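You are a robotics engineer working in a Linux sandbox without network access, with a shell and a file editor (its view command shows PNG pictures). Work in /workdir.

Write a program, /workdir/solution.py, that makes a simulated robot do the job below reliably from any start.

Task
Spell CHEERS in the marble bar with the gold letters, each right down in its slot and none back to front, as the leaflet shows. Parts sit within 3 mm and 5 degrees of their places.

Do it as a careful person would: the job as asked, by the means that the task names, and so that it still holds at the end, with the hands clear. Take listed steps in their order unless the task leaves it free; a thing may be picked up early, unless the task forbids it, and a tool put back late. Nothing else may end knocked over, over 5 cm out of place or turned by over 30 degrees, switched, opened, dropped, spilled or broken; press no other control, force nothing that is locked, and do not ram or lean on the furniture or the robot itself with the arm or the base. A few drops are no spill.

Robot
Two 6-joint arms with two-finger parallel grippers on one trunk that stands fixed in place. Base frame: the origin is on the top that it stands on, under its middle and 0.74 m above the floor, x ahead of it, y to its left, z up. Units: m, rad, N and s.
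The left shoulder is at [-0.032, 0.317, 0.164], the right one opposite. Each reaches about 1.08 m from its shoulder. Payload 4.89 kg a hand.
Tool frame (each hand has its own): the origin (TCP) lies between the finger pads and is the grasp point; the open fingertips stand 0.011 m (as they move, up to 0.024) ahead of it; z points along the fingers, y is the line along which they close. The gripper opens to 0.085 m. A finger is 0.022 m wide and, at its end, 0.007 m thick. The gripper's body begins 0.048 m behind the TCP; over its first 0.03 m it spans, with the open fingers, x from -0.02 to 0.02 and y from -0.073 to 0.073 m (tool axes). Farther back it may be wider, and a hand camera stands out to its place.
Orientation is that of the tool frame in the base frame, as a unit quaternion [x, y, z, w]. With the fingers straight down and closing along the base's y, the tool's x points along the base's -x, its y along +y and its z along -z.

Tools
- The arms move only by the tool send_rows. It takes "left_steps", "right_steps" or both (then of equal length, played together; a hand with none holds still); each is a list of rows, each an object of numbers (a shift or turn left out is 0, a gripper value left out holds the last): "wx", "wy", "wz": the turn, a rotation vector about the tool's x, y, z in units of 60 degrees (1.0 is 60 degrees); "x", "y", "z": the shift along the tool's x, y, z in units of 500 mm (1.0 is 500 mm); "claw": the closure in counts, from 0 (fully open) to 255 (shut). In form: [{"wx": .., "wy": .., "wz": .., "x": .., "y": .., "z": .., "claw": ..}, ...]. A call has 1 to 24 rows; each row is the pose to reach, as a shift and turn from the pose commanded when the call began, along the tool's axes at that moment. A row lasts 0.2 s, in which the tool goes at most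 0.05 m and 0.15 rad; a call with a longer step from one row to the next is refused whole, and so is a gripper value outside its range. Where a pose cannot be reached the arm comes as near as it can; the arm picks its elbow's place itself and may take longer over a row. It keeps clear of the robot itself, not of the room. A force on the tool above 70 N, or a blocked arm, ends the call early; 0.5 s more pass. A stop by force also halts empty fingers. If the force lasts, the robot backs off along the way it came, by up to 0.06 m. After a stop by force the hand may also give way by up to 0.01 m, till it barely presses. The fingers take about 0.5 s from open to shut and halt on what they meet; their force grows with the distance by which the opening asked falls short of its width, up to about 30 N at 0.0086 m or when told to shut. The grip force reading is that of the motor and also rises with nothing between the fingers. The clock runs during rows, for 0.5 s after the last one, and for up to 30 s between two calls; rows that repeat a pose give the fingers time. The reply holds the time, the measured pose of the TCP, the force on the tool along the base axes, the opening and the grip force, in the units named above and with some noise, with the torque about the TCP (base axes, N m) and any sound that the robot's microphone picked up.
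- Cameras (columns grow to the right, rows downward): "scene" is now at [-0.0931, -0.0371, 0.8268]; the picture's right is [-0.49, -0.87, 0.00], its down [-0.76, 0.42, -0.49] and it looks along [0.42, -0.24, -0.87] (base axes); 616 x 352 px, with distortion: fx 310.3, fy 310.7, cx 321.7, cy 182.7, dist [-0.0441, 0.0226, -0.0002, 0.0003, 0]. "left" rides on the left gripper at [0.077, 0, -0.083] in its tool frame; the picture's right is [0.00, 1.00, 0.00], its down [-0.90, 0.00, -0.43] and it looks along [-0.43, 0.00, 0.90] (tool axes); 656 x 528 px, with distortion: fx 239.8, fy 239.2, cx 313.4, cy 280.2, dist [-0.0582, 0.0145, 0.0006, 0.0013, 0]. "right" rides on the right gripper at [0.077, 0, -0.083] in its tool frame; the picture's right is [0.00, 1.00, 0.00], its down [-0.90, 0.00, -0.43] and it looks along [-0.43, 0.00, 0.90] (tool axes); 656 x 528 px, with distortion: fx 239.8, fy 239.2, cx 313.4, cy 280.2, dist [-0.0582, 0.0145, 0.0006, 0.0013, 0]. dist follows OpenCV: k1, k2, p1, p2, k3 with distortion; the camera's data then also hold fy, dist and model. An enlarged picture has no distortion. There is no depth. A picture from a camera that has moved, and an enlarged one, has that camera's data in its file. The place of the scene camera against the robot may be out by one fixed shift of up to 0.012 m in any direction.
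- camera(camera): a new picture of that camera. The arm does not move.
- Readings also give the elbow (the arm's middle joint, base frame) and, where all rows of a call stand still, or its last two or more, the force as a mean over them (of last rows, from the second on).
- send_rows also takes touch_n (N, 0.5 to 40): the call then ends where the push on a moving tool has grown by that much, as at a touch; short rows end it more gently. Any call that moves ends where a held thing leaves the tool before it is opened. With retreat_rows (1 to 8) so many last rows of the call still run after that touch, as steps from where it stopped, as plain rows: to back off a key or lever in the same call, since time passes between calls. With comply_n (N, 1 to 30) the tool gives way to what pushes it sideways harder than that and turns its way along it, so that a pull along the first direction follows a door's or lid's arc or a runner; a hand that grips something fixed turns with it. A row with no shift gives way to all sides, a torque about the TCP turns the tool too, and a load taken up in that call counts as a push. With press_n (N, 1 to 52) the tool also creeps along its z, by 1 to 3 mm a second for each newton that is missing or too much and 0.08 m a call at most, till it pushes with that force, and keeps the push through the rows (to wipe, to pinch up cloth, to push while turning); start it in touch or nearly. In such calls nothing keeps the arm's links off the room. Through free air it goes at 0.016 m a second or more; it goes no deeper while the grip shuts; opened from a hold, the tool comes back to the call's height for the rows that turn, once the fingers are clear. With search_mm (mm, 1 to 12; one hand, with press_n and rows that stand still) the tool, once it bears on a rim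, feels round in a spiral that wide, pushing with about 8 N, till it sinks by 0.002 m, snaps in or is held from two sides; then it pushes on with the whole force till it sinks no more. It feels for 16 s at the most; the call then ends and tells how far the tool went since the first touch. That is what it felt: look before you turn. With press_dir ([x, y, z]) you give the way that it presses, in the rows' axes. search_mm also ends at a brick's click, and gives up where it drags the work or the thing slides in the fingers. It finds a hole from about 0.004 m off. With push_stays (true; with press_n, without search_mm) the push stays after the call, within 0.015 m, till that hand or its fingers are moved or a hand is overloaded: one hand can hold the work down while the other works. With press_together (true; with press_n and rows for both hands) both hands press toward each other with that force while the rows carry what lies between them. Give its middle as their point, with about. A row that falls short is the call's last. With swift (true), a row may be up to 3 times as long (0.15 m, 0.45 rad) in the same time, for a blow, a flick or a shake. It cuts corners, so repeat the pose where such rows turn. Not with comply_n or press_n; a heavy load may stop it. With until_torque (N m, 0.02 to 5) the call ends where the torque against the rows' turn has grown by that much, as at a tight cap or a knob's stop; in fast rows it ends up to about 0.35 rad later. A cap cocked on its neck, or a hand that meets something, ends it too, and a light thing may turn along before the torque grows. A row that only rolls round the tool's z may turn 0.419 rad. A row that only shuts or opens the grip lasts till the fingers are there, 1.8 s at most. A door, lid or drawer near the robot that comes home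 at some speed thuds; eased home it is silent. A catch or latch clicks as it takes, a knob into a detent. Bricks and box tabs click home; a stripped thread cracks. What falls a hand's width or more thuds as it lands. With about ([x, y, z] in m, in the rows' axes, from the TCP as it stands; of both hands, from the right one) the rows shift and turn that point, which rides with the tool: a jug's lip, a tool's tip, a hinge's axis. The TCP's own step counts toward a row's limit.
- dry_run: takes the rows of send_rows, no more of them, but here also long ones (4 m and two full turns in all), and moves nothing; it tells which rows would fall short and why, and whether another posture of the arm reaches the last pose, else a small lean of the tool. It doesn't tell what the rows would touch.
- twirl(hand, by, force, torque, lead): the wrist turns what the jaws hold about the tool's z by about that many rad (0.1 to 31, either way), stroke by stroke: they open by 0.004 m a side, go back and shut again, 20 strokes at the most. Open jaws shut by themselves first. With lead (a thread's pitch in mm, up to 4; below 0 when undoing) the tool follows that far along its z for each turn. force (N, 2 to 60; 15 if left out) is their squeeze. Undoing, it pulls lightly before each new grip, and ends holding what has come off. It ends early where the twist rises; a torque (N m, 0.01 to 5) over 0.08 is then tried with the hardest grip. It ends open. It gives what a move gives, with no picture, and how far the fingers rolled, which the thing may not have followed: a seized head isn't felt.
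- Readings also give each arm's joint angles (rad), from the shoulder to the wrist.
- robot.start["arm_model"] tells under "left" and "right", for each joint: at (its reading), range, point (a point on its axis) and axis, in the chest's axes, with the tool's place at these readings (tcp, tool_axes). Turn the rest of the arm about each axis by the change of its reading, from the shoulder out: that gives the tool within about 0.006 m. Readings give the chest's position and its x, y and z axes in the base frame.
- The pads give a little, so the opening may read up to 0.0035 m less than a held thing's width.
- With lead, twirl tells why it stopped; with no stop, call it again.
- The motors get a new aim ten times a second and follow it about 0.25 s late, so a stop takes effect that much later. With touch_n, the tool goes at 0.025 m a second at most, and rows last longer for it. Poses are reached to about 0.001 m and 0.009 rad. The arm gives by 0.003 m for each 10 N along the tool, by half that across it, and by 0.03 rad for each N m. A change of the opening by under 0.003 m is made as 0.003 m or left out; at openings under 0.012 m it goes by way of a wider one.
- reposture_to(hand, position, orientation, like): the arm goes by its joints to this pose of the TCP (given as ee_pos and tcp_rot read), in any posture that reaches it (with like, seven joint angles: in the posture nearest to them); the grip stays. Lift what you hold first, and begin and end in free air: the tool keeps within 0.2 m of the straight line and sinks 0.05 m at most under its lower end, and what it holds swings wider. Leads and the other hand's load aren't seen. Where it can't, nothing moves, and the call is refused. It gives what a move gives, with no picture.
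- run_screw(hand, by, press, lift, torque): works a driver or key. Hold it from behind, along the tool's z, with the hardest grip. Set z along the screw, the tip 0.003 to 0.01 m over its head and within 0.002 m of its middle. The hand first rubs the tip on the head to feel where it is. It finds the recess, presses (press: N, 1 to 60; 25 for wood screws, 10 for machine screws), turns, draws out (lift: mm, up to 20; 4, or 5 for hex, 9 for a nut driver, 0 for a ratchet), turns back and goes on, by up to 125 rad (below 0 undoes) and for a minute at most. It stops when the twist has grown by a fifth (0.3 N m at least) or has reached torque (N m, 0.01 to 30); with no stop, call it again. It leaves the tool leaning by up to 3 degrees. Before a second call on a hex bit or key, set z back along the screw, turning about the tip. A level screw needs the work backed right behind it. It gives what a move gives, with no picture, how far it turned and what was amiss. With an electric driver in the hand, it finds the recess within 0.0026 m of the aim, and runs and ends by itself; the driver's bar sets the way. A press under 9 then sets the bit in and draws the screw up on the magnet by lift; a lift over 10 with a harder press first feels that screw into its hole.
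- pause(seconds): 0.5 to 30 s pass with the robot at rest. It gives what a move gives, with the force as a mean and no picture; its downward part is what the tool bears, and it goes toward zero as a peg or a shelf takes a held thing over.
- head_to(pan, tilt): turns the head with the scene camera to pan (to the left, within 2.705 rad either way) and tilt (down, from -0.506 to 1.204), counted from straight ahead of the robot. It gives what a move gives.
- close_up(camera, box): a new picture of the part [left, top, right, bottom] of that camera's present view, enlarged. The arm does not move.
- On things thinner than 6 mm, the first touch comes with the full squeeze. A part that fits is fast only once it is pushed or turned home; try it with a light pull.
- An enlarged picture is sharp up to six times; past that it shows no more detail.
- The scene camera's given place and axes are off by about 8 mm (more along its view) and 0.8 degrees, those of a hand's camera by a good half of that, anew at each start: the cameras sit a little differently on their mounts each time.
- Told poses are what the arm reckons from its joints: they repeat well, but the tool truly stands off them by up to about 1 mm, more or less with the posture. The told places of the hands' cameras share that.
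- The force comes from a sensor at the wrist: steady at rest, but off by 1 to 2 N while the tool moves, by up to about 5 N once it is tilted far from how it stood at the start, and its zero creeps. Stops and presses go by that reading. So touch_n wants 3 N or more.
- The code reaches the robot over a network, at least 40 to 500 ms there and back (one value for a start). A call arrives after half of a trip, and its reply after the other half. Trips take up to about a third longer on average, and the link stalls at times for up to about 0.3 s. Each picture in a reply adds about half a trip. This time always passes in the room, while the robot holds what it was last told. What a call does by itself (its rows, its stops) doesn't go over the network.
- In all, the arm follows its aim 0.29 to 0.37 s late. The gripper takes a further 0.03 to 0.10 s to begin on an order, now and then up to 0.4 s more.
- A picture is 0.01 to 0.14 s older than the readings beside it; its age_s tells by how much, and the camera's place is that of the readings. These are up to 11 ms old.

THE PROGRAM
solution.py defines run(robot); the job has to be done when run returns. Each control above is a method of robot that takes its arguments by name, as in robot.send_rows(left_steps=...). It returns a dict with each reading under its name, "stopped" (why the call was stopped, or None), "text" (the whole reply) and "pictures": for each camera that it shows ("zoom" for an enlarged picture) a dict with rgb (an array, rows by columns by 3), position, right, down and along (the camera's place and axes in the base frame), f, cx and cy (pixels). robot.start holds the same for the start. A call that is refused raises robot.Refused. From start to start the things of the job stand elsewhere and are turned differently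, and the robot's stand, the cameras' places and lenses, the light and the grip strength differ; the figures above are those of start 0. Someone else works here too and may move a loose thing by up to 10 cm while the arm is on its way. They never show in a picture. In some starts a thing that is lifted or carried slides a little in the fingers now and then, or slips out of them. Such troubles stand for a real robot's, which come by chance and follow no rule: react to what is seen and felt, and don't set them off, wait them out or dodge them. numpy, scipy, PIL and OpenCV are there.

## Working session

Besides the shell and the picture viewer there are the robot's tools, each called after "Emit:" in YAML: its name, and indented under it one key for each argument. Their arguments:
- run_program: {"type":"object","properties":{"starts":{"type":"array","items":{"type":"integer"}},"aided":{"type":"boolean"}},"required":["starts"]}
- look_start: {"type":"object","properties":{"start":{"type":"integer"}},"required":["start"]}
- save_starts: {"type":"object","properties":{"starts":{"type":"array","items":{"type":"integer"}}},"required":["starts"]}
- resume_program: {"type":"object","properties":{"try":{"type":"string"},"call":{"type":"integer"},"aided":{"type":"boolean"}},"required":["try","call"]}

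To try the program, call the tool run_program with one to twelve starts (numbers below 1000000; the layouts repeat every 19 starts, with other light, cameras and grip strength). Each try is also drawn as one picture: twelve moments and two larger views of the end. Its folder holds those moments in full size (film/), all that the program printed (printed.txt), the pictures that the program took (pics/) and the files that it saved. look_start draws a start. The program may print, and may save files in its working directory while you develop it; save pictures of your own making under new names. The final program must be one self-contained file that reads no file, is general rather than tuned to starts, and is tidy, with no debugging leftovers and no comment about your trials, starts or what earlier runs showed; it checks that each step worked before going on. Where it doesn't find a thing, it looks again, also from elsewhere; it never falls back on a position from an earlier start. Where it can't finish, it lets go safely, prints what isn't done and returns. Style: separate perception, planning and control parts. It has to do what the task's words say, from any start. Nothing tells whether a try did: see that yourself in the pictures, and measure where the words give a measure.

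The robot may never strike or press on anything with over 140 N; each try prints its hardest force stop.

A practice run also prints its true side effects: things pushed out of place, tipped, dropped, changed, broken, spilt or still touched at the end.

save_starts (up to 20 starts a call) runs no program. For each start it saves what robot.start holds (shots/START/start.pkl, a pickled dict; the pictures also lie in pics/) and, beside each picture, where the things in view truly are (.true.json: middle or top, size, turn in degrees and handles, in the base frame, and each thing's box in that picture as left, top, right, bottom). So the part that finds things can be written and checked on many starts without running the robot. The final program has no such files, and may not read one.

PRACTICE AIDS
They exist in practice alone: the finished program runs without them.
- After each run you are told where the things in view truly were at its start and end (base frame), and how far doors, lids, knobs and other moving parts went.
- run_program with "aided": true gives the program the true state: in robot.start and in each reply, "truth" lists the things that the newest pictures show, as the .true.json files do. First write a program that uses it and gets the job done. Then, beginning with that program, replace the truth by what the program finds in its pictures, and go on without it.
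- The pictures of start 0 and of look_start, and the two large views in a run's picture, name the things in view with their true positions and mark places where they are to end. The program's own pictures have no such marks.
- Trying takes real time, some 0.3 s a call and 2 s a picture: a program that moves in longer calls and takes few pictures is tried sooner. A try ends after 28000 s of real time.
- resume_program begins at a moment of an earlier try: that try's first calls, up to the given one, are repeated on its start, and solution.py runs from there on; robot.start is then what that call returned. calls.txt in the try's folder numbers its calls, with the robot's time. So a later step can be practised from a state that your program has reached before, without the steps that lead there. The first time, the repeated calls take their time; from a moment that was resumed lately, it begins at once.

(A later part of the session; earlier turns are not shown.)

```bash
cd /workdir; cat parts/30_planning.py
```

```text
# ======================================================================
# Planning
# ======================================================================

DOWN = np.diag([-1.0, 1.0, -1.0])
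CAMERA_MOUNT = np.array([0.077, 0.0, -0.083])  # In the tool's frame, as is the wrist.
WRIST = np.array([0.0, 0.0, -0.242])
WIDEST = 0.085
HEADROOM = 0.28        # Nothing on the table is taller.
BASE_RADIUS = 0.095    # What the hands leave free round an arm's base,
TRUNK_RADIUS = 0.065   # and round the foot of the trunk.
LIMB_RADIUS = 0.06
JOINT_MARGIN = 0.14
LANE = 0.165           # The wanted distance between the bar's slots and the rack's letters.
APPROACH = 0.065       # How far short of a grip the hand stops to look.

Grip = collections.namedtuple("Grip", "pose width opening")  # The pose is the tool's, in the thing's frame.


class Chain:
    """An arm's kinematics, from the robot's own description of it."""

    def __init__(self, model, chest, parking):
        self.used = [k for k, axis in enumerate(model["axis"]) if np.any(axis)]
        self.axes = np.array([unit(chest[:3, :3] @ model["axis"][k]) for k in self.used])
        self.points = apply(chest, np.array(model["point"])[self.used])
        self.rest = np.array(model["at"])[self.used]
        self.limits = np.array(model["range"])[self.used] + [JOINT_MARGIN, -JOINT_MARGIN]
        left, _, right = np.linalg.svd(np.array(model["tool_axes"]).T)
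        self.tool = chest @ pose(left @ right, model["tcp"])
        self.base = self.points[0] * [1, 1, 0]
        self.parked = Posture(self, self.facing(parking), self.forward(self.facing(parking))[0], WIDEST)

    def forward(self, joints):
        """The tool's pose, and each joint's point and axis."""
        carried, points, axes = np.eye(4), [], []
        for point, axis, angle in zip(self.points, self.axes, joints - self.rest):
            points.append(apply(carried, point))
            axes.append(carried[:3, :3] @ axis)
            rotation = turn(axis * angle)
            carried = carried @ pose(rotation, point - rotation @ point)
        return carried @ self.tool, np.array(points), np.array(axes)

    def solve(self, goal, near=None):
        """The joint angles for a pose, next to given ones or else with the elbow up; None if out of reach."""
        joints = self._seed(goal) if near is None else near.copy()
        for _ in range(25):
            tool, points, axes = self.forward(joints)
            error = np.r_[goal[:3, 3] - tool[:3, 3], tool[:3, :3] @ rotation_between(tool, goal)]
            if np.abs(error).max() < 2e-4:
                if near is None:
                    joints[-1] = wrap(joints[-1])
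                within = np.all((joints > self.limits[:, 0]) & (joints < self.limits[:, 1]))
                steady = joints[4] > 0.3 and np.linalg.norm((apply(tool, WRIST) - self.base)[:2]) > 0.16
                return joints if within and steady else None
            jacobian = np.hstack([np.cross(axes, tool[:3, 3] - points), axes])
            step = np.linalg.solve(jacobian @ jacobian.T + 1e-5 * np.eye(6), jacobian @ error)
            joints += step / max(1, np.abs(step).max() / 0.4)
        return None

    def _seed(self, goal):
        joints = self.facing(0.0)
        wrist, wanted = (apply(place, WRIST) - self.base for place in (self.forward(joints)[0], goal))
        aside = np.arcsin(np.clip(wrist[1] / np.hypot(*wanted[:2]), -0.9, 0.9))
        joints = self.facing(np.arctan2(wanted[1], wanted[0]) - aside)
        across = self.forward(joints)[0][:3, :3].T @ goal[:3, :3]
        roll = np.arctan2(across[1, 0] - across[0, 1], across[0, 0] + across[1, 1])
        joints[-1] += roll * np.sign(self.axes[-1] @ self.tool[:3, 2])
        return joints

    def facing(self, azimuth):
        """A folded posture with the fingers down, well above the table, that faces this way."""
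        return np.array([azimuth * self.axes[0, 2], -0.2, 1.6, 1.4, np.pi / 2, 0.0])

    def limbs(self, joints):
        """The middles of balls that fill the arm: from the shoulder to the wrist."""
        tool, points, _ = self.forward(joints)
        aside = points[1] - points[0]
        corners = np.vstack([points[0] + 0.4 * aside, points[0] + 1.15 * aside, points[1], points[2] + aside,
                             points[2:5], apply(tool, [WRIST, (0, 0, -0.17)])])
        return np.vstack([np.linspace(start, end, count + 1)[1:] for start, end, count
                          in zip(corners, corners[1:], (3, 1, 9, 3, 9, 3, 3, 2))])

    def column(self):
        """The middles of balls that fill the arm's base."""
        return self.base + np.outer(np.linspace(0, 0.19, 6), UP)


def fingertip(opening):
    """How far the fingertips stand ahead of the TCP."""
    return 0.024 - 0.013 * (max(opening - 0.01, 0) / 0.075) ** 2


@functools.lru_cache(maxsize=64)
def hand_points(opening):
    """Points that fill the gripper and its camera, in the tool's frame."""
    tip, inner = fingertip(opening), opening / 2
    finger = np.vstack([box_points((-0.011, inner, tip - 0.006), (0.011, inner + 0.007, tip), 0.006),
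                        box_points((-0.011, inner, tip - 0.042), (0.011, inner + 0.012, tip - 0.008), 0.007),
                        box_points((-0.0135, inner, tip - 0.06), (0.0135, inner + 0.031, tip - 0.042), 0.01),
                        box_points((-0.0195, 0.03, -0.092), (0.0195, 0.068, -0.052), 0.014)])
    return np.vstack([finger, finger * [1, -1, 1],
                      box_points((-0.02, -0.03, -0.075), (0.02, 0.03, -0.05), 0.014),
                      box_points((-0.04, -0.036, -0.13), (0.04, 0.036, -0.075), 0.02),
                      box_points((-0.054, -0.019, -0.122), (-0.04, 0.019, -0.082), 0.014),
                      box_points((0.045, -0.02, -0.118), (0.097, 0.02, -0.081), 0.014)])


class Posture:
    """The space that an arm takes up: the middles of balls along its limbs, and points in its hand."""

    def __init__(self, chain, joints, tool, opening):
        self.chain, self.tool = chain, tool
        self.limbs = chain.limbs(joints)
        self.hand = apply(tool, hand_points(round(opening, 3)))


def block(frame, low, high):
    """A box as its six bounding planes."""
    normals = np.vstack([frame[:3, :3].T, -frame[:3, :3].T])
    return np.column_stack([normals, -normals @ frame[:3, 3] - np.r_[high, np.negative(low)]])


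def letter_blocks(place):
    half = THICKNESS / 2
    return [block(place, (-FOOT_HALF, -half, 0), (FOOT_HALF, half, LETTER_HEIGHT)),
            block(place, (-TAB_HALF, -half, -TAB_LENGTH), (TAB_HALF, half, 0))]


def block_distance(blocks, points):
    """How near the points come to the blocks; below zero inside."""
    planes = np.reshape(blocks, (-1, 6, 4)).transpose(1, 0, 2)
    beyond = planes[..., :3] @ points.T + planes[..., 3:]
    return (np.linalg.norm(np.maximum(beyond, 0), axis=0) + np.minimum(beyond.max(axis=0), 0)).min(initial=1.0)


def base_distance(chains, points):
    """How near the points come to the arms' bases and the trunk's foot."""
    posts = [(chain.base, BASE_RADIUS, 0.26) for chain in chains] + [(np.zeros(3), TRUNK_RADIUS, 0.1)]
    return min(np.maximum(np.linalg.norm(points[:, :2] - middle[:2], axis=1) - radius, points[:, 2] - top).min()
               for middle, radius, top in posts)


class Scene:
    """What has been seen on the table."""

    def __init__(self, chains):
        self.chains = chains
        self.bar = None
        self.row, self.row_length = None, 0.0
        self.letters = []
        self.spelt = {}  # The letters that sit in the bar, by their slots.

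    @property
    def free(self):
        return [index for index in range(len(WORD)) if index not in self.spelt]

    def partner(self, chain):
        return self.chains[1 - self.chains.index(chain)]

    def others(self, letter):
        return [other for other in self.letters if other is not letter]

    def move_bar(self, bar):
        for letter in self.spelt.values():
            letter.pose = bar @ inverse(self.bar) @ letter.pose
        self.bar = bar

    def rack_block(self):
        half = np.array([self.row_length / 2 + 0.02, RACK_WIDTH / 2])
        return block(self.row, (*-half, -1), (*half, 0))

    def bar_block(self):
        return block(self.bar, (*-BAR_SIZE[:2] / 2, -1), (*BAR_SIZE[:2] / 2, 0))

    def surroundings(self):
        """The hands go low only between the robot and the rack, or a letter behind it; the rest may be in use."""
        far, top = 2.0, HEADROOM - RACK_HEIGHT
        slope = self.row @ pose(rot_x(-0.34), (0, 0.04, 0))
        free = max([0] + [apply(inverse(slope) @ letter.pose, letter.shape.skin)[:, 1].max() + 0.015
                          for letter in self.letters])
        behind = block(self.row, (-far, 0, -1), (far, far, top))
        behind[4] = block(slope, (-far, free, -far), (far, far, far))[4]
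        end = self.row_length / 2 + 0.165
        return [behind, block(self.row, (-far, 0.35, -1), (far, far, far)),
                block(self.row, (-far, -0.125, -1), (-end, far, 0.16 - RACK_HEIGHT))]

    def room(self, chain, other=None, without=None, with_bar=True):
        """The room for one arm, with the other in a given posture or else parked."""
        other = other or self.partner(chain).parked
        if self.row is None:
            return Room(chain, other, [], floor=HEADROOM)
        blocks = self.surroundings() + [self.rack_block()]
        if not self.letters:
            half = np.array([self.row_length / 2, THICKNESS / 2])
            blocks.append(block(self.row, (*-half, 0), (*half, LETTER_HEIGHT)))
        if with_bar:
            blocks.append(self.bar_block())
        for letter in self.others(without):
            if with_bar or letter not in self.spelt.values():
                blocks += letter_blocks(letter.pose)
        return Room(chain, other, blocks)


class Room:
    """What one arm keeps off: blocks, a floor, its own body and the other arm."""

    def __init__(self, chain, other, blocks, floor=0.0):
        self.chain, self.other = chain, other
        self.blocks = np.array(blocks)
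        self.floor = floor

    def clearance(self, tool, joints, opening, load=None):
        """The least distance of the hand, its load and the arm from the things; -1 if they meet the robot."""
        own, other = Posture(self.chain, joints, tool, opening), self.other
        points = own.hand if load is None else np.vstack([own.hand, apply(tool, load)])
        if (base_distance((own.chain, other.chain), points) < -0.005
                or cdist(own.limbs, other.limbs).min() < 2 * LIMB_RADIUS + 0.01
                or cdist(own.hand[::3], np.vstack([own.limbs[:13], other.limbs])).min() < LIMB_RADIUS + 0.027
                or cdist(other.hand[::3], own.limbs).min() < LIMB_RADIUS + 0.027):
            return -1.0
        return min(block_distance(self.blocks, points), points[:, 2].min() - self.floor,
                   block_distance(self.blocks, own.limbs) - LIMB_RADIUS,
                   own.limbs[13:, 2].min() - LIMB_RADIUS - self.floor,
                   cdist(points[::3], other.hand[::3]).min() - 0.01)

    def fits_hand(self, tool, opening):
        """A quick first test that leaves out the arms."""
        hand = apply(tool, hand_points(opening)[::3])
        return base_distance((self.chain, self.other.chain), hand) > -0.005 and block_distance(self.blocks, hand) > 0

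    def in_sight(self, tool, points):
        """Whether the robot's body leaves the hand's camera a free view of these points."""
        body = np.vstack([self.chain.limbs(self.chain.solve(tool))[:25], self.other.limbs,
                          self.chain.column(), self.other.chain.column()])
        lines = np.linspace(apply(tool, CAMERA_MOUNT)[None], points, 20).reshape(-1, 3)
        return cdist(lines, body).min() > LIMB_RADIUS + 0.012

    def allows(self, path, opening, margin, load=None, joints=None):
        """Whether the arm can follow a path of close poses and keep a margin all the way."""
        for tool in path:
            joints = self.chain.solve(tool, joints)
            if joints is None or self.clearance(tool, joints, opening, load) < margin:
                return False
        return True


def routes(room, start, joints, goal, opening, load=None, detours=(), margin=0.015):
    """Lists of waypoints to the goal that keep clear of the room: by the given detours, then ever higher."""
    chain = room.chain
    goal_joints = chain.solve(goal)
    if goal_joints is None:
        return
    margin = min(margin, room.clearance(goal, goal_joints, opening, load))
    if margin < 0:
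        return
    at_start = room.clearance(start, joints, opening, load)
    low, high = sorted((start[2, 3], goal[2, 3]))
    heights = (0, high, high + 0.03, high + 0.07, low + 0.06, low + 0.13, high + 0.13, high + 0.22)
    overs = [[at_height(end, max(height, end[2, 3])) for end in (start, goal)] for height in heights]
    for ends, arced in [*itertools.product(detours, [False]), *itertools.product(overs[:6], [False]),
                        *itertools.product(overs, [True]), *itertools.product(overs[6:], [False])]:
        first, last = chain.solve(ends[0], joints), chain.solve(ends[1], goal_joints)
        if first is None or last is None:
            continue
        # The joints say which way round the hand turns.
        shares = np.linspace(0, 1, 2 + int(np.abs(last - first).max() / 0.4))[1:-1]
        sweep = [chain.forward(first + share * (last - first))[0] for share in shares]
        if not arced:
            for tool, share in zip(sweep, shares):
                tool[:3, 3] = ends[0][:3, 3] + share * (ends[1][:3, 3] - ends[0][:3, 3])
        # A hand that starts close to something may stay that close only while it leaves.
        leaving, onward = steps_between(start, ends[0], 0.02, 0.15), [*sweep, ends[1], goal]
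        if (room.allows(leaving, opening, min(margin, at_start) - 0.001, load, joints)
                and room.allows(steps_along(ends[0], onward, 0.02, 0.15), opening,
                                max(min(margin, at_start) - 0.001, min(margin, 0.004) - 0.001), load, first)):
            yield [ends[0], *onward]


def lanes(row, start, goal):
    """Detours that carry a letter low along the near side of the rack, instead of over its letters."""
    for offset, rise, lean in ((0.07, 0, 0), (0.05, 0, 0), (0.04, 0.005, 0.3), (0.03, 0.02, 0.3), (0.03, 0.02, 0.5)):
        yield [pose(turn(-lean * row[:3, 0]) @ end[:3, :3],
                    apply(row, (apply(inverse(row), end[:3, 3])[0], -offset, start[2, 3] + rise - row[2, 3])))
               for end in (start, goal)]


def viewpoint(target, distance, yaw, lean=0.0, azimuth=0.0):
    """The tool's pose whose camera has the target straight ahead, with the fingers leaning towards an azimuth."""
    rotation = turn(-lean * rot_z(azimuth)[:, 1]) @ rot_z(yaw) @ DOWN
    return pose(rotation, target - rotation @ (CAMERA_MOUNT + distance * UP))


def face_viewpoints(place, distances):
    """Viewpoints on the front of what stands at a place, the squarest first, and then on its back."""
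    target = apply(place, (0, 0, 0.04))
    normal = heading(place) + np.pi / 2
    sides = sorted(itertools.product(np.arange(-1.0, 1.1, 0.25), (0.65, 0.85, 1.05), (0, np.pi)),
                   key=lambda side: side[2] - np.cos(side[0]) * np.sin(min(side[1], 0.85)))
    for (swing, lean, back), roll, distance in itertools.product(sides, (0, 0.7, -0.7), distances):
        azimuth = normal + swing + back
        yield viewpoint(target, distance, azimuth + roll, lean, azimuth)


def viewpoints_round(target):
    """Sets of viewpoints that look down on a point from different sides."""
    for azimuth, lean in ((0, 0), (-np.pi / 2, 0.55), (np.pi / 2, 0.55), (np.pi, 0.4), (0, 0.4)):
        yield [viewpoint(target, distance, yaw, lean, azimuth + swing)
               for swing in (0, 0.5, -0.5) for distance in (0.3, 0.38) for yaw in (0, 1.5, -1.5, 3)]


def face_grips(shape, leans=(0, 0.2, -0.2, 0.4, -0.4, 0.6, -0.6, 0.85, -0.85)):
    """Grips that pinch a letter's faces from its top, and leave its foot free."""
    pad = box_points((-0.011, 0, 0.034), (0.011, 0, 0.071), 0.002)
    x = max(np.linspace(-0.012, 0.012, 5),
            key=lambda x: (shape.distance(pad + (x, 0, 0)) < 0).mean() * (1 - abs(x) / 0.03))
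    return [Grip(pose(rot_y(lean) @ rot_z(yaw) @ DOWN, (x, 0, 0.056)), THICKNESS, 0.036)
            for lean in leans for yaw in (np.pi, 0)]


def foot_grips(place):
    """Grips that pinch the faces of a letter's foot from above, and leave its top free."""
    down = np.arctan2(place[2, 0], place[2, 2])
    for back, lean in itertools.product((0.008, 0.02, 0.034), down + np.array([0, 0.3, -0.3, 0.6, -0.6, 0.9, -0.9])):
        if np.cos(lean) < 0.6:
            middle = (back * np.sin(lean), 0, 0.001) if abs(np.sin(lean)) > 0.7 else (0, 0, -min(back, 0.014))
            for yaw in (np.pi, 0):
                yield Grip(pose(rot_y(lean) @ rot_z(yaw) @ DOWN, middle), THICKNESS, 0.026)


def edge_grips(place):
    """Grips that pinch a lying letter across its tab or its foot, and leave the glyph free."""
    side = -np.sign(place[2, 1]) or 1.0
    for half, lean in ((FOOT_HALF, 0), (TAB_HALF, 0), (FOOT_HALF, 0.3), (TAB_HALF, 0.3), (FOOT_HALF, -0.3),
                       (FOOT_HALF, 0.6), (TAB_HALF, -0.3), (TAB_HALF, 0.55), (FOOT_HALF, -0.5)):
        ahead = np.array([0, side * np.cos(lean), np.sin(lean)])
        depth = THICKNESS / 2 - 0.002 - 0.011 * abs(ahead[2])
        if half == FOOT_HALF:
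            along = FOOT_HEIGHT / 2 + 0.004 * np.tan(lean)
        else:
            along = -0.003 - 0.011 / np.cos(lean) - max(0, -np.tan(lean)) * (depth + THICKNESS / 2)
        for closing in np.outer((1, -1), (1, 0, 0)):
            tool = pose(np.column_stack([np.cross(closing, ahead), closing, ahead]), (0, side * depth, along))
            yield Grip(tool @ shift(z=-fingertip(2 * half)), 2 * half, 2 * half + 0.009)


def can_pinch(room, place, grip, margin=0.0015):
    """Whether the hand can come at this grip on a thing at a place, and lift it."""
    tool = place @ grip.pose
    path = [tool @ shift(z=-back) for back in (0, APPROACH / 2, APPROACH, 0)] + [shift(z=0.05) @ tool]
    return room.allows(path, grip.opening, margin)


def can_put_in(room, slot, grip, play):
    """Whether a letter that is held by this grip can go into a slot, even if it turns a little in the fingers."""
    return all(can_pinch(room, slot, grip._replace(pose=grip.pose @ pose(rot_y(angle)))) for angle in {0, play, -play})


def ways_to_take(scene, letter, slot):
    """An arm's chain, a grip to pick the letter up with, and whether that grip also serves to put it in its slot.

    The right arm stands by the rack, so it had best do the putting in, and the left one the helping.
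    """
    rooms = [scene.room(chain, without=letter) for chain in scene.chains]
    for room, play, grip in itertools.product(rooms[::-1], (0.25, 0), face_grips(letter.shape)):
        if can_pinch(room, letter.pose, grip) and can_put_in(room, slot, grip, play):
            yield room.chain, grip, True
    grips = [*foot_grips(letter.pose), *edge_grips(letter.pose)]
    for margin, room, grip in itertools.product((0.0015, -0.002), rooms, grips):
        if can_pinch(room, letter.pose, grip, margin):
            if next(meetings(scene, room.chain, letter, inverse(grip.pose), slot), None) is not None:
                yield room.chain, grip, False


def pushing_places(letter, direction):
    """Poses from which the shut fingers push the letter this way: just clear of it, those in line with its middle first."""
    points = hand_points(0)[hand_points(0)[:, 2] > -0.03]
    margins = np.where(points[:, 2] > fingertip(0) - 0.007, 0.003, 0.0005)
    middle = apply(letter.pose, letter.shape.core.mean(axis=0))
    frame = pose(rot_z(np.arctan2(direction[1], direction[0])), middle * (1, 1, 0))
    leans = [(0, 0, 0), (0, 0.35, 0), (0.35, 0, 0), (-0.35, 0, 0), (0, 0.7, 0), (0.6, 0.3, 0), (-0.6, 0.3, 0)]
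    steps = np.outer(np.arange(-0.08, 0.06, 0.003), direction)
    for aside, lean, level, yaw in itertools.product(sorted(np.linspace(-0.04, 0.04, 11), key=abs), leans,
                                                     (0, BAR_SIZE[2]), (0, np.pi / 2)):
        tool = frame @ pose(turn(lean) @ rot_z(yaw) @ DOWN, (0, aside, level + 0.006 + 0.006 * np.linalg.norm(lean)))
        tool = tool @ shift(z=-fingertip(0))
        swept = apply(inverse(letter.pose), apply(tool, points) + steps[:, None])
        distances = letter.shape.distance(swept.reshape(-1, 3)).reshape(len(steps), -1)
        clear, touching = np.all(distances > margins, axis=1), distances.min(axis=1) < 0
        for step in steps[:-3][clear[:-3] & ~clear[1:-2] & touching[3:]][::-1]:
            yield from (shift(*step) @ tool @ pose(rot_z(roll)) for roll in (0, np.pi))


def shoves(scene, letter):
    """Ways to push a letter into the open, the best first: an arm's chain, and the hand's first and last pose."""
    rooms = [scene.room(chain, without=letter) for chain in scene.chains]
    skin = apply(letter.pose, letter.shape.skin)
    middle = apply(bar_goal(scene), (0, LANE / 2, 0))
    grips = [*face_grips(letter.shape), *foot_grips(letter.pose), *edge_grips(letter.pose)]

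    def space(step):
        return min(block_distance(rooms[0].blocks, skin + step), base_distance(scene.chains, skin + step), 0.02)

    def cost(step):
        return 0.1 * np.linalg.norm(step) + 0.2 * max(np.linalg.norm(letter.middle + step - middle), 0.12) - space(step)

    def pinchable(step):
        return any(can_pinch(room, shift(*step) @ letter.pose, grip, 0.006) for room in rooms for grip in grips)

    @functools.cache
    def starts(angle):
        return [(room, start) for start in pushing_places(letter, rot_z(angle)[:, 0]) for room in rooms
                if room.fits_hand(start, 0) and room.allows([start, start @ shift(z=-APPROACH)], 0, 0.002)]

    pushes = [(angle, length * rot_z(angle)[:, 0])
              for angle in heading(scene.row) + np.arange(16) * np.pi / 8 for length in (0.03, 0.06, 0.1, 0.16)]
    pushes = sorted((push for push in pushes
                     if min(space(share * push[1]) for share in np.linspace(0, 1, 8)) > min(space(0), 0) - 0.001),
                    key=lambda push: cost(push[1]))
    for angle, step in itertools.chain((push for push in pushes if pinchable(push[1])), pushes):
        for room, start in starts(angle)[:40]:
            end = shift(*step + 0.006 * unit(step)) @ start
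            if room.allows(steps_between(start, end, 0.01, 1), 0, 0.002):
                yield room.chain, start, end


def taking_grips(scene, taker, letter, slot):
    """The grips with which an arm can put the letter in its slot, those with some play first."""
    room = scene.room(taker, without=letter)
    grips = [grip for grip in face_grips(letter.shape) if can_put_in(room, slot, grip, 0)]
    return sorted(grips, key=lambda grip: not can_put_in(room, slot, grip, 0.25))


def meetings(scene, giver, letter, hold, slot):
    """Poses of the letter at which one hand can hold it out to the other."""
    taker = scene.partner(giver)
    giving_room = scene.room(giver, without=letter)
    for grip in taking_grips(scene, taker, letter, slot):
        # The hands come in like the arms of a V.
        down, across = unit(grip.pose[:3, 2] + hold[2, :3]), unit(grip.pose[:3, 2] - hold[2, :3])
        for swing, rise, along in itertools.product((0, 0.5, -0.5), (0.19, 0.24), (-0.12, 0.0, -0.22)):
            towards = rot_z(swing) @ unit(giver.base - taker.base)
            rotation = (np.column_stack([towards, np.cross(-UP, towards), -UP])
                        @ np.array([across, np.cross(down, across), down]))
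            middle = (giver.base + taker.base) / 2 + along * unit(scene.chains[0].base - scene.chains[1].base)
            middle += rise * UP - (apply(inverse(scene.row), middle)[1] + 0.06) * scene.row[:3, 1]
            place = pose(rotation, middle) @ shift(z=-0.03)
            tool = place @ inverse(hold)
            if giving_room.allows([tool, tool @ shift(z=-APPROACH)], 0.06, 0.015):
                posture = Posture(giver, giver.solve(tool), tool, 0.04)
                if can_pinch(scene.room(taker, posture, letter), place, grip, 0.004):
                    yield place


def bar_goal(scene):
    """Where the bar lies well: along the rack, with room beside it and its last slot clear of the right arm."""
    goal = at_height(scene.row @ shift(y=-LANE), BAR_SIZE[2])
    along, across, _ = apply(inverse(goal), scene.chains[-1].base)
    return goal @ shift(x=along - np.sqrt(max(0.18 ** 2 - across ** 2, 0)) - SLOT_PLACES[-1])


def bar_lies_well(scene):
    slots = np.array([slot_pose(scene.bar, index)[:3, 3] for index in scene.free])
    along, across, _ = apply(inverse(scene.row), slots).T
    last = apply(inverse(bar_goal(scene)), slots[-1])[0] - SLOT_PLACES[-1]
    return np.all(np.abs(across + LANE) < 0.025) and abs(last) < 0.01


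def dragged(bar, index, targets):
    """The bar's poses as one of its slots is drawn through these points and the rest trails."""
    trail = 0.3 * np.sign(-SLOT_PLACES[index])
    poses = [bar]
    for step in steps_along(pose(None, slot_pose(bar, index)[:3, 3]), [pose(None, t) for t in targets], 0.01, 1):
        held = slot_pose(poses[-1], index)
        aside = apply(inverse(held), step[:3, 3])[1]
        poses.append(pose(rot_z(heading(held) - aside / trail), step[:3, 3]) @ shift(x=-SLOT_PLACES[index]))
    return poses


def bar_drags(scene):
    """Ways to slide the bar nearer to its goal, the best first: a slot, a loose grip on its wall, and the bar's poses."""
    goal = bar_goal(scene)
    outline = box_points((*-BAR_SIZE[:2] / 2, -0.01), (*BAR_SIZE[:2] / 2, -0.01), 0.02)
    wall = (BAR_SIZE[1] - SLOT_SIZE[1]) / 2

    def miss(bar):
        return sum(gap(slot_pose(bar, index), slot_pose(goal, index))[0] for index in (0, -1))

    drags = []
    for index, straight in itertools.product(scene.free, (0, 0.3, 0.6, 0.9)):
        start, end = slot_pose(scene.bar, index)[:3, 3], slot_pose(goal, index)[:3, 3]
        poses = dragged(scene.bar, index, [start + straight * goal[:3, 0] * (goal[:3, 0] @ (end - start)), end])
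        points = np.vstack([apply(place, outline) for place in poses[1:]])
        room = min(block_distance([scene.rack_block()], points), base_distance(scene.chains, points) + 0.015, 0.003)
        if miss(poses[-1]) < miss(scene.bar) - 0.005:
            drags.append((miss(poses[-1]) - 10 * room - 0.3 * abs(SLOT_PLACES[index]), index, poses))
    for _, index, poses in sorted(drags, key=lambda drag: drag[0]):
        for side, yaw in itertools.product((-1, 1), (np.pi, 0)):
            middle = (SLOT_PLACES[index], side * (BAR_SIZE[1] - wall) / 2, fingertip(wall) - 0.0075)
            yield index, Grip(pose(rot_z(yaw) @ DOWN, middle), wall, wall + 0.005), poses
```

```bash
cd /workdir; sed -n 1,330p parts/40_control.py
```

```text
# ======================================================================
# Control
# ======================================================================

FREE, CARRYING, GENTLE = (0.04, 0.13), (0.025, 0.1), (0.008, 0.04)  # The most that a row shifts and turns.
PARKING = {"left": 0.0, "right": -2.75}  # The way that an idle arm faces.
SLIDE = 0.025                # The room that is left for a carried letter to slide down in the fingers.
HOVER = TAB_LENGTH + 0.015   # The height over its slot at which a letter is lined up.
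BESIDE = ((0, 0.056, 0.045), (0.04, 0.056, 0.045), (0, 0.075, 0.045), (0, 0.04, 0.14))  # Where it waits before that.
SEARCH = (0, -0.0015, 0.0015, 0, -0.003, 0.003)  # How far to the side of where it was seen a slot is tried.
ATTEMPTS = 10


class Link:
    """The robot, and its latest readings."""

    def __init__(self, robot):
        self.robot = robot
        self.readings = dict(robot.start)

    def call(self, name, **arguments):
        try:
            reply = getattr(self.robot, name)(**arguments)
        except self.robot.Refused as refusal:
            raise Trouble(f"the robot refused {name}: {refusal}") from refusal
        self.readings.update(reply)
        return reply


def claw_row(opening):
    return {"claw": round(np.interp(opening, (0, 0.018, 0.0356, 0.0525, WIDEST), (255, 200, 150, 100, 0)))}


class Arm:
    """One arm with its gripper and its camera."""

    def __init__(self, link, side):
        start = link.robot.start
        self.link, self.side = link, side
        chest = pose(np.array(start["chest axes"]).T, start["chest position"])
        self.chain = Chain(start["arm_model"][side], chest, PARKING[side])
        self.partner = None
        self.camera = Camera(start["pictures"][side])
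        self.shut = False
        self.letter = None  # What it holds,
        self.hold = None    # and that letter's pose in the tool's frame.

    def reading(self, name):
        return np.array(self.link.readings[f"{self.side}_{name}"], float)

    @property
    def tool(self):
        return pose(Rotation.from_quat(self.reading("tcp_rot")).as_matrix(), self.reading("ee_pos"))

    @property
    def joints(self):
        return self.reading("joint angles")[self.chain.used]

    @property
    def opening(self):
        return float(self.reading("gripper_width"))

    @property
    def posture(self):
        return Posture(self.chain, self.joints, self.tool, self.opening)

    def load(self, slide=SLIDE):
        """Points on the held letter in the tool's frame, as it is and as it may slide."""
        if self.letter is None:
            return None
        skin = apply(self.hold, self.letter.shape.skin)
        return np.vstack([skin, skin[::2] + (0, 0, slide)])

    def follow_letter(self):
        """Keep the held letter's pose up to date, and notice if it is gone."""
        letter = self.letter
        if letter is None:
            return
        letter.pose = self.tool @ self.hold
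        if self.opening < THICKNESS / 2:
            self.letter = None
            letter.pose = pose(None, letter.middle * (1, 1, 0)) @ pose(rot_x(np.pi / 2))
            raise Trouble(f"the letter {letter.shape.name} slipped out of the fingers")

    def _rows(self, poses):
        tool, vector, rows = self.tool, np.zeros(3), []
        for place in poses:
            short = rotation_between(tool, place)
            long = short * (1 - 2 * np.pi / max(np.linalg.norm(short), 1e-9))
            vector = min(short, long, key=lambda way: np.linalg.norm(way - vector))
            row = np.r_[apply(inverse(tool), place[:3, 3]) / 0.5, vector / (np.pi / 3)]
            rows.append(dict(zip(("x", "y", "z", "wx", "wy", "wz"), map(float, row))))
        return rows

    def _send(self, rows, **options):
        """Send rows; returns why they were stopped, if they were."""
        stopped = self.link.call("send_rows", **{f"{self.side}_steps": rows}, **options)["stopped"]
        self.follow_letter()
        self.partner.follow_letter()
        return stopped

    def _play(self, waypoints, pace, **options):
        steps = steps_along(self.tool, waypoints, *pace) + waypoints[-1:]
        for first in range(0, len(steps), 24):
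            stopped = self._send(self._rows(steps[first:first + 24]), **options)
            if stopped:
                return stopped
        return None

    def move(self, waypoints, pace=None):
        stopped = self._play(waypoints, pace or (FREE if self.letter is None else CARRYING))
        if stopped or gap(self.tool, waypoints[-1])[0] > 0.01:
            raise Trouble(f"the {self.side} arm did not get there: {stopped or 'out of reach'}")

    def settle(self, goal):
        """Go to a near pose, and take out what the arm misses it by."""
        for _ in range(3):
            distance, angle = gap(self.tool, goal)
            if distance < 0.0003 and angle < 0.004:
                return
            self.move([goal], (0.015, 0.06))

    def feel(self, goal, force):
        """Go slowly towards a pose; returns whether the hand met something on the way."""
        return self._play([goal], (0.005, 0.04), touch_n=force) is not None

    def press_down(self, force):
        """Push down, and give way to the sides."""
        down = [float(part) for part in -self.tool[2, :3]]
        self._send([{"x": 0.0}] * 8, press_n=force, press_dir=down, comply_n=2)

    def open_to(self, opening):
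        """Open the fingers; a grip is eased first, so that they do not spring apart."""
        ease = [claw_row(self.opening - 0.001)] * 2 if self.shut else []
        self.letter, self.shut = None, False
        self._send(ease + [claw_row(opening)] * 2)

    def pinch(self, width):
        """Shut the fingers, and check that something of this width is between them."""
        self.shut = True
        self._send([claw_row(0)] * 3)
        if abs(self.opening - width) > 0.004:
            raise Trouble(f"the fingers shut to {self.opening:.3f} m instead of {width:.3f} m")

    def withdraw(self):
        self.move([self.tool @ shift(z=-APPROACH)], (0.015, 0.06))

    def travel(self, room, goal, detours=(), onward=()):
        """Go to a pose by a clear way that the robot allows, as it does the onward poses; returns whether it went."""
        ways = routes(room, self.tool, self.joints, goal, self.opening, self.load(), detours)
        for waypoints in itertools.islice(ways, 6):
            rows = self._rows([*waypoints, *onward])
            verdict = self.link.call("dry_run", **{f"{self.side}_steps": rows})["text"]
            if "fall short" not in verdict:
                self.move(waypoints)
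                return True
            if "no clear posture" in verdict:
                break
        return False

    def _view(self, picture):
        view = View(picture, self.camera)
        view.discount(np.vstack([self.posture.limbs[:25], self.partner.posture.limbs[:-2],
                                 self.chain.column(), self.partner.chain.column()]), LIMB_RADIUS + 0.015)
        hands = np.vstack([self.posture.hand, self.partner.posture.hand])
        view.discount(hands[np.linalg.norm(hands - view.pose[:3, 3], axis=1) > 0.065], 0.007)
        return view

    def look(self):
        return self._view(self.link.call("camera", camera=self.side)["pictures"][self.side])

    def look_closely(self, wide, points):
        """An enlarged picture of the part of a view that shows these points."""
        pixels = np.clip(wide.project(points), 0, wide.size)
        low, high = pixels.min(axis=0), pixels.max(axis=0)
        half = np.clip(((high - low) / wide.size).max() * 0.55, 1 / 12, 1 / 2) * wide.size
        middle = np.clip((low + high) / 2, half, wide.size - half)
        box = [int(value) for value in np.r_[middle - half, middle + half]]
        view = self._view(self.link.call("close_up", camera=self.side, box=box)["pictures"]["zoom"])
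        view.told_pose[:3, 3] = wide.told_pose[:3, 3]
        return view


def letter_bounds(place, margin):
    half = np.array([FOOT_HALF, THICKNESS / 2]) + margin
    return apply(place, box_points((*-half, -TAB_LENGTH - margin), (*half, LETTER_HEIGHT + margin), 1.0))


class Job:
    """The steps of spelling the word."""

    def __init__(self, robot):
        link = Link(robot)
        self.arms = [Arm(link, side) for side in ("left", "right")]
        self.arms[0].partner, self.arms[1].partner = self.arms[::-1]
        self.scene = Scene([arm.chain for arm in self.arms])

    # ------------------------------------------------------------ the arms

    def room(self, arm):
        return self.scene.room(arm.chain, arm.partner.posture, without=arm.letter)

    def park(self, arm):
        """Fold the arm out of the way: at its parking place, or else as near to it as it can turn."""
        chain = arm.chain
        for azimuth in np.linspace(PARKING[arm.side], arm.joints[0] * chain.axes[0, 2], 6):
            goal = chain.forward(chain.facing(azimuth))[0]
            if gap(arm.tool, goal)[0] < 0.02 or arm.travel(self.room(arm), goal):
                return
        raise Trouble(f"the {arm.side} arm has no clear way to its parking place")

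    def use(self, arm):
        """Get an arm ready to work alone."""
        self.park(arm.partner)
        if not arm.camera.calibrated:
            self.calibrate(arm, [])

    def look_from(self, arm, viewpoints, points=None):
        """A view from the first of these poses that the arm can go to and that shows the points, or None."""
        room = self.room(arm)
        for goal in viewpoints:
            if (room.allows([goal], arm.opening, 0.012, arm.load())
                    and (points is None or room.in_sight(goal, points)) and arm.travel(room, goal)):
                return arm.look()
        return None

    def put_down(self, arm):
        """Lower the held letter to the table, between the bar and the rack, and let it go there."""
        scene = self.scene
        along, across, _ = apply(inverse(scene.row), arm.letter.middle)
        above = shift(z=0.02 - apply(arm.tool, arm.load())[:, 2].min()) @ arm.tool
        for x in sorted(np.linspace(-0.5, 0.1, 7) * scene.row_length, key=lambda x: abs(x - along)):
            if arm.travel(self.room(arm), shift(*scene.row[:3, :3] @ (x - along, -0.065 - across, 0)) @ above):
                break
        arm.feel(shift(z=-0.005 - apply(arm.tool, arm.load(0))[:, 2].min()) @ arm.tool, 4)
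        arm.open_to(arm.opening + 0.012)
        arm.withdraw()

    def back_off(self):
        """Let go of everything safely, draw the hands back and park them."""
        for arm in sorted(self.arms, key=lambda arm: arm.letter is not None):
            with reported():
                if arm.letter is not None:
                    self.put_down(arm)
            with reported():
                if arm.shut and arm.letter is None:
                    arm.open_to(max(arm.opening + 0.005, 0.02))
                if self.room(arm).clearance(arm.tool, arm.joints, arm.opening) < 0.01:
                    arm.withdraw()
        for arm in sorted(self.arms, key=lambda arm: -arm.tool[2, 3]):
            with reported():
                self.park(arm)

    # ---------------------------------------------------------- the survey

    def survey(self):
        """Find the bar and the row of letters from above, and calibrate the first camera."""
        scene, arm = self.scene, self.arms[0]
        for hand in self.arms:
            hand.move([at_height(hand.tool, max(hand.tool[2, 3], HEADROOM + 0.05))])
        self.park(arm.partner)
        views, row = [], None
        for x, y in ((0.33, -0.25), (0.17, -0.25), (0.25, 0.05), (0.25, -0.38), (0.45, 0.0), (0.45, -0.3)):
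            views += filter(None, [self.look_from(arm, [viewpoint(np.array([x, y, 0]), HEADROOM + 0.13, 0)])])
            scene.bar, row = (find_bar(views, scene.free), find_row(views)) if views else (None, None)
            if scene.bar is not None and row is not None:
                break
        else:
            raise Trouble("the bar or the letters could not be found")
        scene.row, scene.row_length = row
        views = self.calibrate(arm, views)
        scene.row, scene.row_length = find_row(views) or row

    def calibrate(self, arm, views):
        """Look at the slots from several sides to learn how the camera sits on the hand."""
        scene = self.scene
        for attempt in range(3):
            if attempt or not views:
                views = [self.locate_bar(arm)]
            targets = [slot_pose(scene.bar, index)[:3, 3] for index in sorted(scene.free, key=lambda k: abs(k - 2.4))]
            for yaw, lean in ((1.4, 0.0), (0.0, 0.45), (-1.4, 0.0)):
                views += filter(None, [self.look_from(arm, (viewpoint(target, distance, yaw, lean)
                                                            for distance in (0.24, 0.3) for target in targets))])
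            scene.bar, _ = fit_bar(views, scene.bar, scene.free, calibrate=True)
            if len(views) > 2 and all(max(fit_bar([view], scene.bar, scene.free)[1].values()) > 0.7 for view in views):
                arm.camera.calibrated = True
                return views
            arm.camera.mount_error = np.eye(4)
        raise Trouble(f"the {arm.side} camera could not be calibrated")

    def read_rack(self):
        """Look at the faces of the letters in the rack, and tell which is which."""
        scene = self.scene
        views = []
        for arm, shares in zip(self.arms, ((-0.33, 0, 0.33), (0.36, 0.15, -0.2))):
            self.use(arm)
            for share in shares:
                part = scene.row @ shift(x=share * scene.row_length)
                points = apply(part, box_points((-0.1, 0, 0), (0.1, 0, LETTER_HEIGHT), 0.1))
                wide = self.look_from(arm, face_viewpoints(part, (0.27, 0.36)), points)
                if wide is not None:
                    views += [wide, arm.look_closely(wide, points)]
            places = letter_places(views, scene.row, scene.row_length) if views else []
            read = [recognise(views, place, STANDING) for place in places]
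            names = [letter.shape.name for letter, share, lead in read if share > 0.6 and lead > 0.04]
            if all(names.count(name) >= WORD.count(name) for name in WORD):
                scene.letters = [letter for letter, _, _ in read]
                return
        raise Trouble("not all of the word's letters were seen in the rack")

    # ------------------------------------------------------------- the bar

    def track_bar(self, view, needed):
        """Refit the bar in a view; returns whether the needed slot is still where it was, or nearly."""
        bar, seen = fit_bar([view], self.scene.bar, self.scene.free)
        if seen[needed] < 0.5:
            return False
        self.scene.move_bar(bar)
        return True

    def locate_bar(self, arm):
        """Find the bar afresh from above; returns the view that showed it."""
        scene = self.scene
        middle = (slot_pose(scene.bar, scene.free[0]) + slot_pose(scene.bar, scene.free[-1]))[:3, 3] / 2
        for offset in ((0.03, 0, 0), (0.1, 0.1, 0), (0, -0.1, 0), (0.12, -0.1, 0), (0, 0.12, 0)):
            view = self.look_from(arm, (viewpoint(middle + offset, distance, yaw)
                                        for distance in (0.32, 0.4) for yaw in (0, 0.8, -0.8)))
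            bar = view and find_bar([view], scene.free)
```

```bash
cd /workdir; sed -n 331,620p parts/40_control.py
```

```text
            if bar is not None:
                scene.move_bar(bar)
                return view
        raise Trouble("the bar could not be found")

    def fetch_bar(self):
        """Slide the bar to where the hands reach all of its free slots, or as near to there as it will go."""
        for _ in range(5):
            if bar_lies_well(self.scene) or not self.drag_bar():
                return

    def drag_bar(self):
        """Put a finger in a slot and one beside the bar, and draw it along; returns whether there was a way to."""
        scene = self.scene
        for arm, (index, grip, poses) in itertools.product(self.arms, bar_drags(scene)):
            path = [place @ grip.pose for place in [poses[0] @ shift(z=APPROACH), *poses]]
            if arm.letter is None and scene.room(arm.chain, with_bar=False).allows(path, grip.opening, 0.003):
                self.use(arm)
                arm.open_to(grip.opening)
                if arm.travel(self.room(arm), path[0], onward=path[1:2]):
                    break
        else:
            return False
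        if self.track_bar(arm.look(), index):
            goal = scene.bar @ grip.pose
            arm.settle(shift(z=0.012) @ goal)
            arm.feel(goal, 6)
            if arm.tool[2, 3] < goal[2, 3] + 0.0025:
                arm.move([place @ inverse(poses[0]) @ arm.tool for place in poses[1:]], GENTLE)
                scene.move_bar(poses[-1])
            arm.withdraw()
        self.locate_bar(arm)
        return True

    # ------------------------------------------------- picking a letter up

    def find(self, letter):
        """Look for a letter that is no longer where it was: first round its last place, then along the rack."""
        scene = self.scene
        lane = [apply(scene.row, (share * scene.row_length, -0.08, 0)) for share in (0, -0.45, 0.45)]
        for target in np.array([letter.middle, *lane]) * (1, 1, 0):
            arm = min(self.arms, key=lambda arm: abs(np.linalg.norm(arm.chain.base - target) - 0.45))
            self.use(arm)
            points = box_points(target - (0.03, 0.03, 0), target + (0.03, 0.03, 0), 0.06)
            views = list(filter(None, (self.look_from(arm, side, points) for side in viewpoints_round(target))))
            bar = find_bar(views, scene.free)
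            if bar is not None:
                scene.move_bar(bar)
            views = [view.blank_out(scene.others(letter)) for view in views]
            for middle in gold_lumps(views, target)[:3] if len(views) > 1 else []:
                place, evidence = find_loose(views, letter.shape, middle)
                if evidence > 0.5:
                    letter.pose = place
                    return
        raise Trouble(f"the letter {letter.shape.name} could not be found")

    def approach(self, arm, letter, grip):
        """Bring the open hand before a grip on the letter; returns whether there was a way."""
        goal = letter.pose @ grip.pose
        arm.open_to(grip.opening)
        return arm.travel(self.room(arm), goal @ shift(z=-APPROACH), onward=[goal])

    def close_on(self, arm, letter, grip):
        """Look at the letter from before the grip, then go in and pinch it."""
        floor = floor_under(letter.pose)
        views = [arm.look().blank_out(self.scene.others(letter))]
        letter.pose = fit_letter(views, letter.shape, letter.pose, SEEN_EDGE_ON if grip.width == THICKNESS else LYING, floor)
        if overlap(views, letter.shape, letter.pose, floor)[1] < 0.4:
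            raise Trouble(f"the letter {letter.shape.name} is not where it was")
        goal = letter.pose @ grip.pose
        arm.settle(goal @ shift(z=-0.05))
        if not arm.feel(goal, 6):
            arm.settle(goal)
        elif gap(arm.tool, goal)[0] > 0.004:
            raise Trouble(f"the fingers met something beside the letter {letter.shape.name}")
        arm.pinch(grip.width)

    def pick_up(self, letter, index, tried):
        """Get the letter into a hand that holds it by its faces and can reach its slot; returns that arm, or None.

        tried holds the hand's poses in earlier attempts, which are not taken again.
        """
        slot = slot_pose(self.scene.bar, index)
        for chain, grip, direct in ways_to_take(self.scene, letter, slot):
            arm = self.arms[self.scene.chains.index(chain)]
            if all(np.any(np.greater(gap(letter.pose @ grip.pose, tool), (0.005, 0.15))) for tool in tried):
                self.use(arm)
                if self.approach(arm, letter, grip):
                    break
        else:
            return None
        tried.append(letter.pose @ grip.pose)
        self.close_on(arm, letter, grip)
        arm.letter, arm.hold = letter, inverse(arm.tool) @ letter.pose
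        arm.move([shift(z=0.024) @ arm.tool], GENTLE)
        arm.move([shift(z=0.028) @ arm.tool])
        return arm if direct else self.hand_over(arm, slot)

    def shove(self, letter):
        """Push a letter that cannot be pinched out into the open; returns whether there was a way to."""
        for chain, start, end in itertools.islice(shoves(self.scene, letter), 30):
            arm = self.arms[self.scene.chains.index(chain)]
            self.use(arm)
            arm.open_to(0)
            if arm.travel(self.room(arm), start @ shift(z=-APPROACH), onward=[start, end]):
                arm.feel(start, 4)
                first = arm.tool
                arm.feel(at_height(end, first[2, 3]), 8)
                letter.pose = shift(*(arm.tool - first)[:3, 3]) @ letter.pose
                arm.withdraw()
                return True
        return False

    def hand_over(self, giver, slot):
        """Hold the letter out to the other hand, which takes it by the top; returns that arm."""
        scene, letter, taker = self.scene, giver.letter, giver.partner
        for _ in range(3):
            self.park(taker)
            places = itertools.islice(meetings(scene, giver.chain, letter, giver.hold, slot), 8)
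            if not any(giver.travel(self.room(giver), place @ inverse(giver.hold)) for place in places):
                continue
            sides = (self.look_from(taker, side, letter.middle[None]) for side in viewpoints_round(letter.middle))
            self.measure_hold(giver, [*itertools.islice(filter(None, sides), 3), giver.look()])
            room = scene.room(taker.chain, giver.posture, letter)
            for grip in taking_grips(scene, taker.chain, letter, slot):
                if can_pinch(room, letter.pose, grip) and self.approach(taker, letter, grip):
                    self.close_on(taker, letter, grip)
                    giver.open_to(giver.opening + 0.012)
                    taker.letter, taker.hold = letter, inverse(grip.pose)
                    giver.withdraw()
                    self.park(giver)
                    return taker
        raise Trouble("the hands found no way to meet")

    # ------------------------------------------------- putting a letter in

    def measure_hold(self, arm, views, floor=-1.0):
        letter = arm.letter
        views = [view.blank_out(self.scene.others(letter)) for view in views]
        hold, share = find_in_hand(views, letter.shape, arm.tool, arm.hold, floor)
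        if share < 0.6:
            raise Trouble(f"the letter {letter.shape.name} could not be made out in the fingers")
        arm.hold, letter.pose = hold, arm.tool @ hold

    def bring(self, arm, index):
        """Carry the letter to beside its slot, and measure both there; returns the other hand's view of them."""
        scene = self.scene
        for _ in range(3):
            slot = slot_pose(scene.bar, index)
            beside = [slot @ shift(*offset) @ inverse(arm.hold) for offset in BESIDE]
            if not any(arm.travel(self.room(arm), goal, lanes(scene.row, arm.tool, goal)) for goal in beside):
                raise Trouble("there is no clear way to the slot")
            own = arm.look()
            if self.track_bar(own, index):
                break
            self.locate_bar(arm)
            self.fetch_bar()
            self.use(arm)
        else:
            raise Trouble("the slot could not be seen")
        points = np.vstack([letter_bounds(place, 0)[::2] for place in (arm.letter.pose, slot)])
        seated = slot @ inverse(arm.hold)
        joints = arm.chain.solve(seated, arm.joints)
        if joints is None:
            raise Trouble(f"the letter {arm.letter.shape.name} cannot be turned upright as it is held")
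        room = scene.room(arm.partner.chain, Posture(arm.chain, joints, seated, arm.opening))
        watch = self.look_from(arm.partner, (goal for goal in face_viewpoints(slot @ pose(rot_z(np.pi)), (0.42, 0.48, 0.36))
                                             if room.allows([goal], arm.partner.opening, 0.012)), points)
        if watch is None:
            raise Trouble("the other hand cannot see the slot")
        self.measure_hold(arm, [arm.look_closely(own, letter_bounds(arm.letter.pose, 0.012)),
                                arm.partner.look_closely(watch, letter_bounds(arm.letter.pose, 0.025))])
        return watch

    def look_at_slot(self, watcher, watch, index):
        slot = slot_pose(self.scene.bar, index)
        return watcher.look_closely(watch, np.vstack([letter_bounds(slot @ shift(z=z), 0.008) for z in (0.008, HOVER)]))

    def line_up(self, arm, watch, index):
        """Hold the letter upright just over its slot; returns whether the other hand's camera finds it so."""
        scene = self.scene
        slot = slot_pose(scene.bar, index)
        aside = apply(inverse(slot), arm.letter.pose[:3, 3])[:2]
        upright, over = (slot @ shift(*offset, HOVER) @ inverse(arm.hold) for offset in (aside, (0, 0)))
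        if not self.room(arm).allows(steps_between(upright, over, 0.01, 0.1), arm.opening, 0.0, arm.load(0), arm.joints):
            raise Trouble(f"there is no room to put the letter {arm.letter.shape.name} in as it is held")
        arm.move([upright])
        if arm.feel(over, 6):
            arm.move([upright @ shift(z=-0.02)], GENTLE)
        view = self.look_at_slot(arm.partner, watch, index)
        bar, seen = fit_bar([view], scene.bar, [index])
        if seen[index] > 0.4:  # Both hands are to take the slot for one and the same point.
            for each in (view, watch):
                each.told_pose[:3, 3] += (slot - slot_pose(bar, index))[:3, 3]
        self.measure_hold(arm, [view])
        distance, angle = gap(arm.letter.pose, slot @ shift(z=HOVER))
        return distance < 0.006 and angle < 0.06

    def lower(self, arm, watch, index):
        """Lower the lined-up letter into its slot; returns whether it went right down, or else draws it out again."""
        slot = slot_pose(self.scene.bar, index)
        arm.settle(slot @ shift(z=TAB_LENGTH + 0.005) @ inverse(arm.hold))
        arm.feel(slot @ shift(z=-0.004) @ inverse(arm.hold), 5)
        if arm.letter.pose[2, 3] > slot[2, 3] + 0.0015:
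            arm.press_down(8)
        self.measure_hold(arm, [self.look_at_slot(arm.partner, watch, index)], slot[2, 3])
        distance, angle = gap(arm.letter.pose, slot)
        if distance < 0.004 and angle < 0.07:
            return True
        arm.move([shift(z=slot[2, 3] + HOVER - arm.letter.pose[2, 3]) @ arm.tool], GENTLE)
        return False

    def put_in(self, arm, index):
        """Put the held letter into its slot, let go, and check how it sits."""
        letter = arm.letter
        watch = self.bring(arm, index)
        bar = self.scene.bar
        for aside in SEARCH:
            self.scene.move_bar(bar @ shift(y=aside))
            if any(self.line_up(arm, watch, index) for _ in range(3)) and self.lower(arm, watch, index):
                break
        else:
            raise Trouble(f"the letter {letter.shape.name} would not go into its slot")
        arm.open_to(THICKNESS + 0.016)
        arm.withdraw()
        slot = slot_pose(self.scene.bar, index)
        seen, share, _ = recognise([self.look_at_slot(arm.partner, watch, index)], slot, SEATED)
        distance, angle = gap(seen.pose, slot)
        if seen.shape is not letter.shape or share < 0.7 or distance > 0.0025 or angle > 0.06:
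            raise Trouble(f"the letter {letter.shape.name} does not sit well")
        letter.pose = slot
        self.scene.spelt[index] = letter

    # ------------------------------------------------------------ the word

    def set_letter(self, index):
        """Put the right letter into a slot; after a mishap, look for it and try again."""
        scene = self.scene
        spare = [letter for letter in scene.letters if letter not in scene.spelt.values()]
        letter = min((letter for letter in spare if letter.shape.name == WORD[index]),
                     key=lambda letter: gap(letter.pose, slot_pose(scene.bar, index))[0])
        tried = []
        for attempt in range(ATTEMPTS):
            if attempt:
                self.back_off()
                self.find(letter)
            with reported():
                self.fetch_bar()
                arm = self.pick_up(letter, index, tried)
                if arm is not None:
                    return self.put_in(arm, index)
                if not self.shove(letter):
                    break
        raise Trouble(f"the letter {letter.shape.name} could not be got into its slot")

    def spell(self):
        self.survey()
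        self.fetch_bar()
        self.read_rack()
        for arm in self.arms:
            self.use(arm)
        for index in range(len(WORD)):
            with reported():
                self.set_letter(index)
            if index not in self.scene.spelt:
                self.back_off()

    def finish(self):
        """Leave the hands empty and clear, and say what is not done."""
        self.back_off()
        for index in self.scene.free:
            print(f"Not done: the letter {WORD[index]} is not in slot {index + 1}.")


def run(robot):
    job = Job(robot)
    with reported():
        job.spell()
    job.finish()
```

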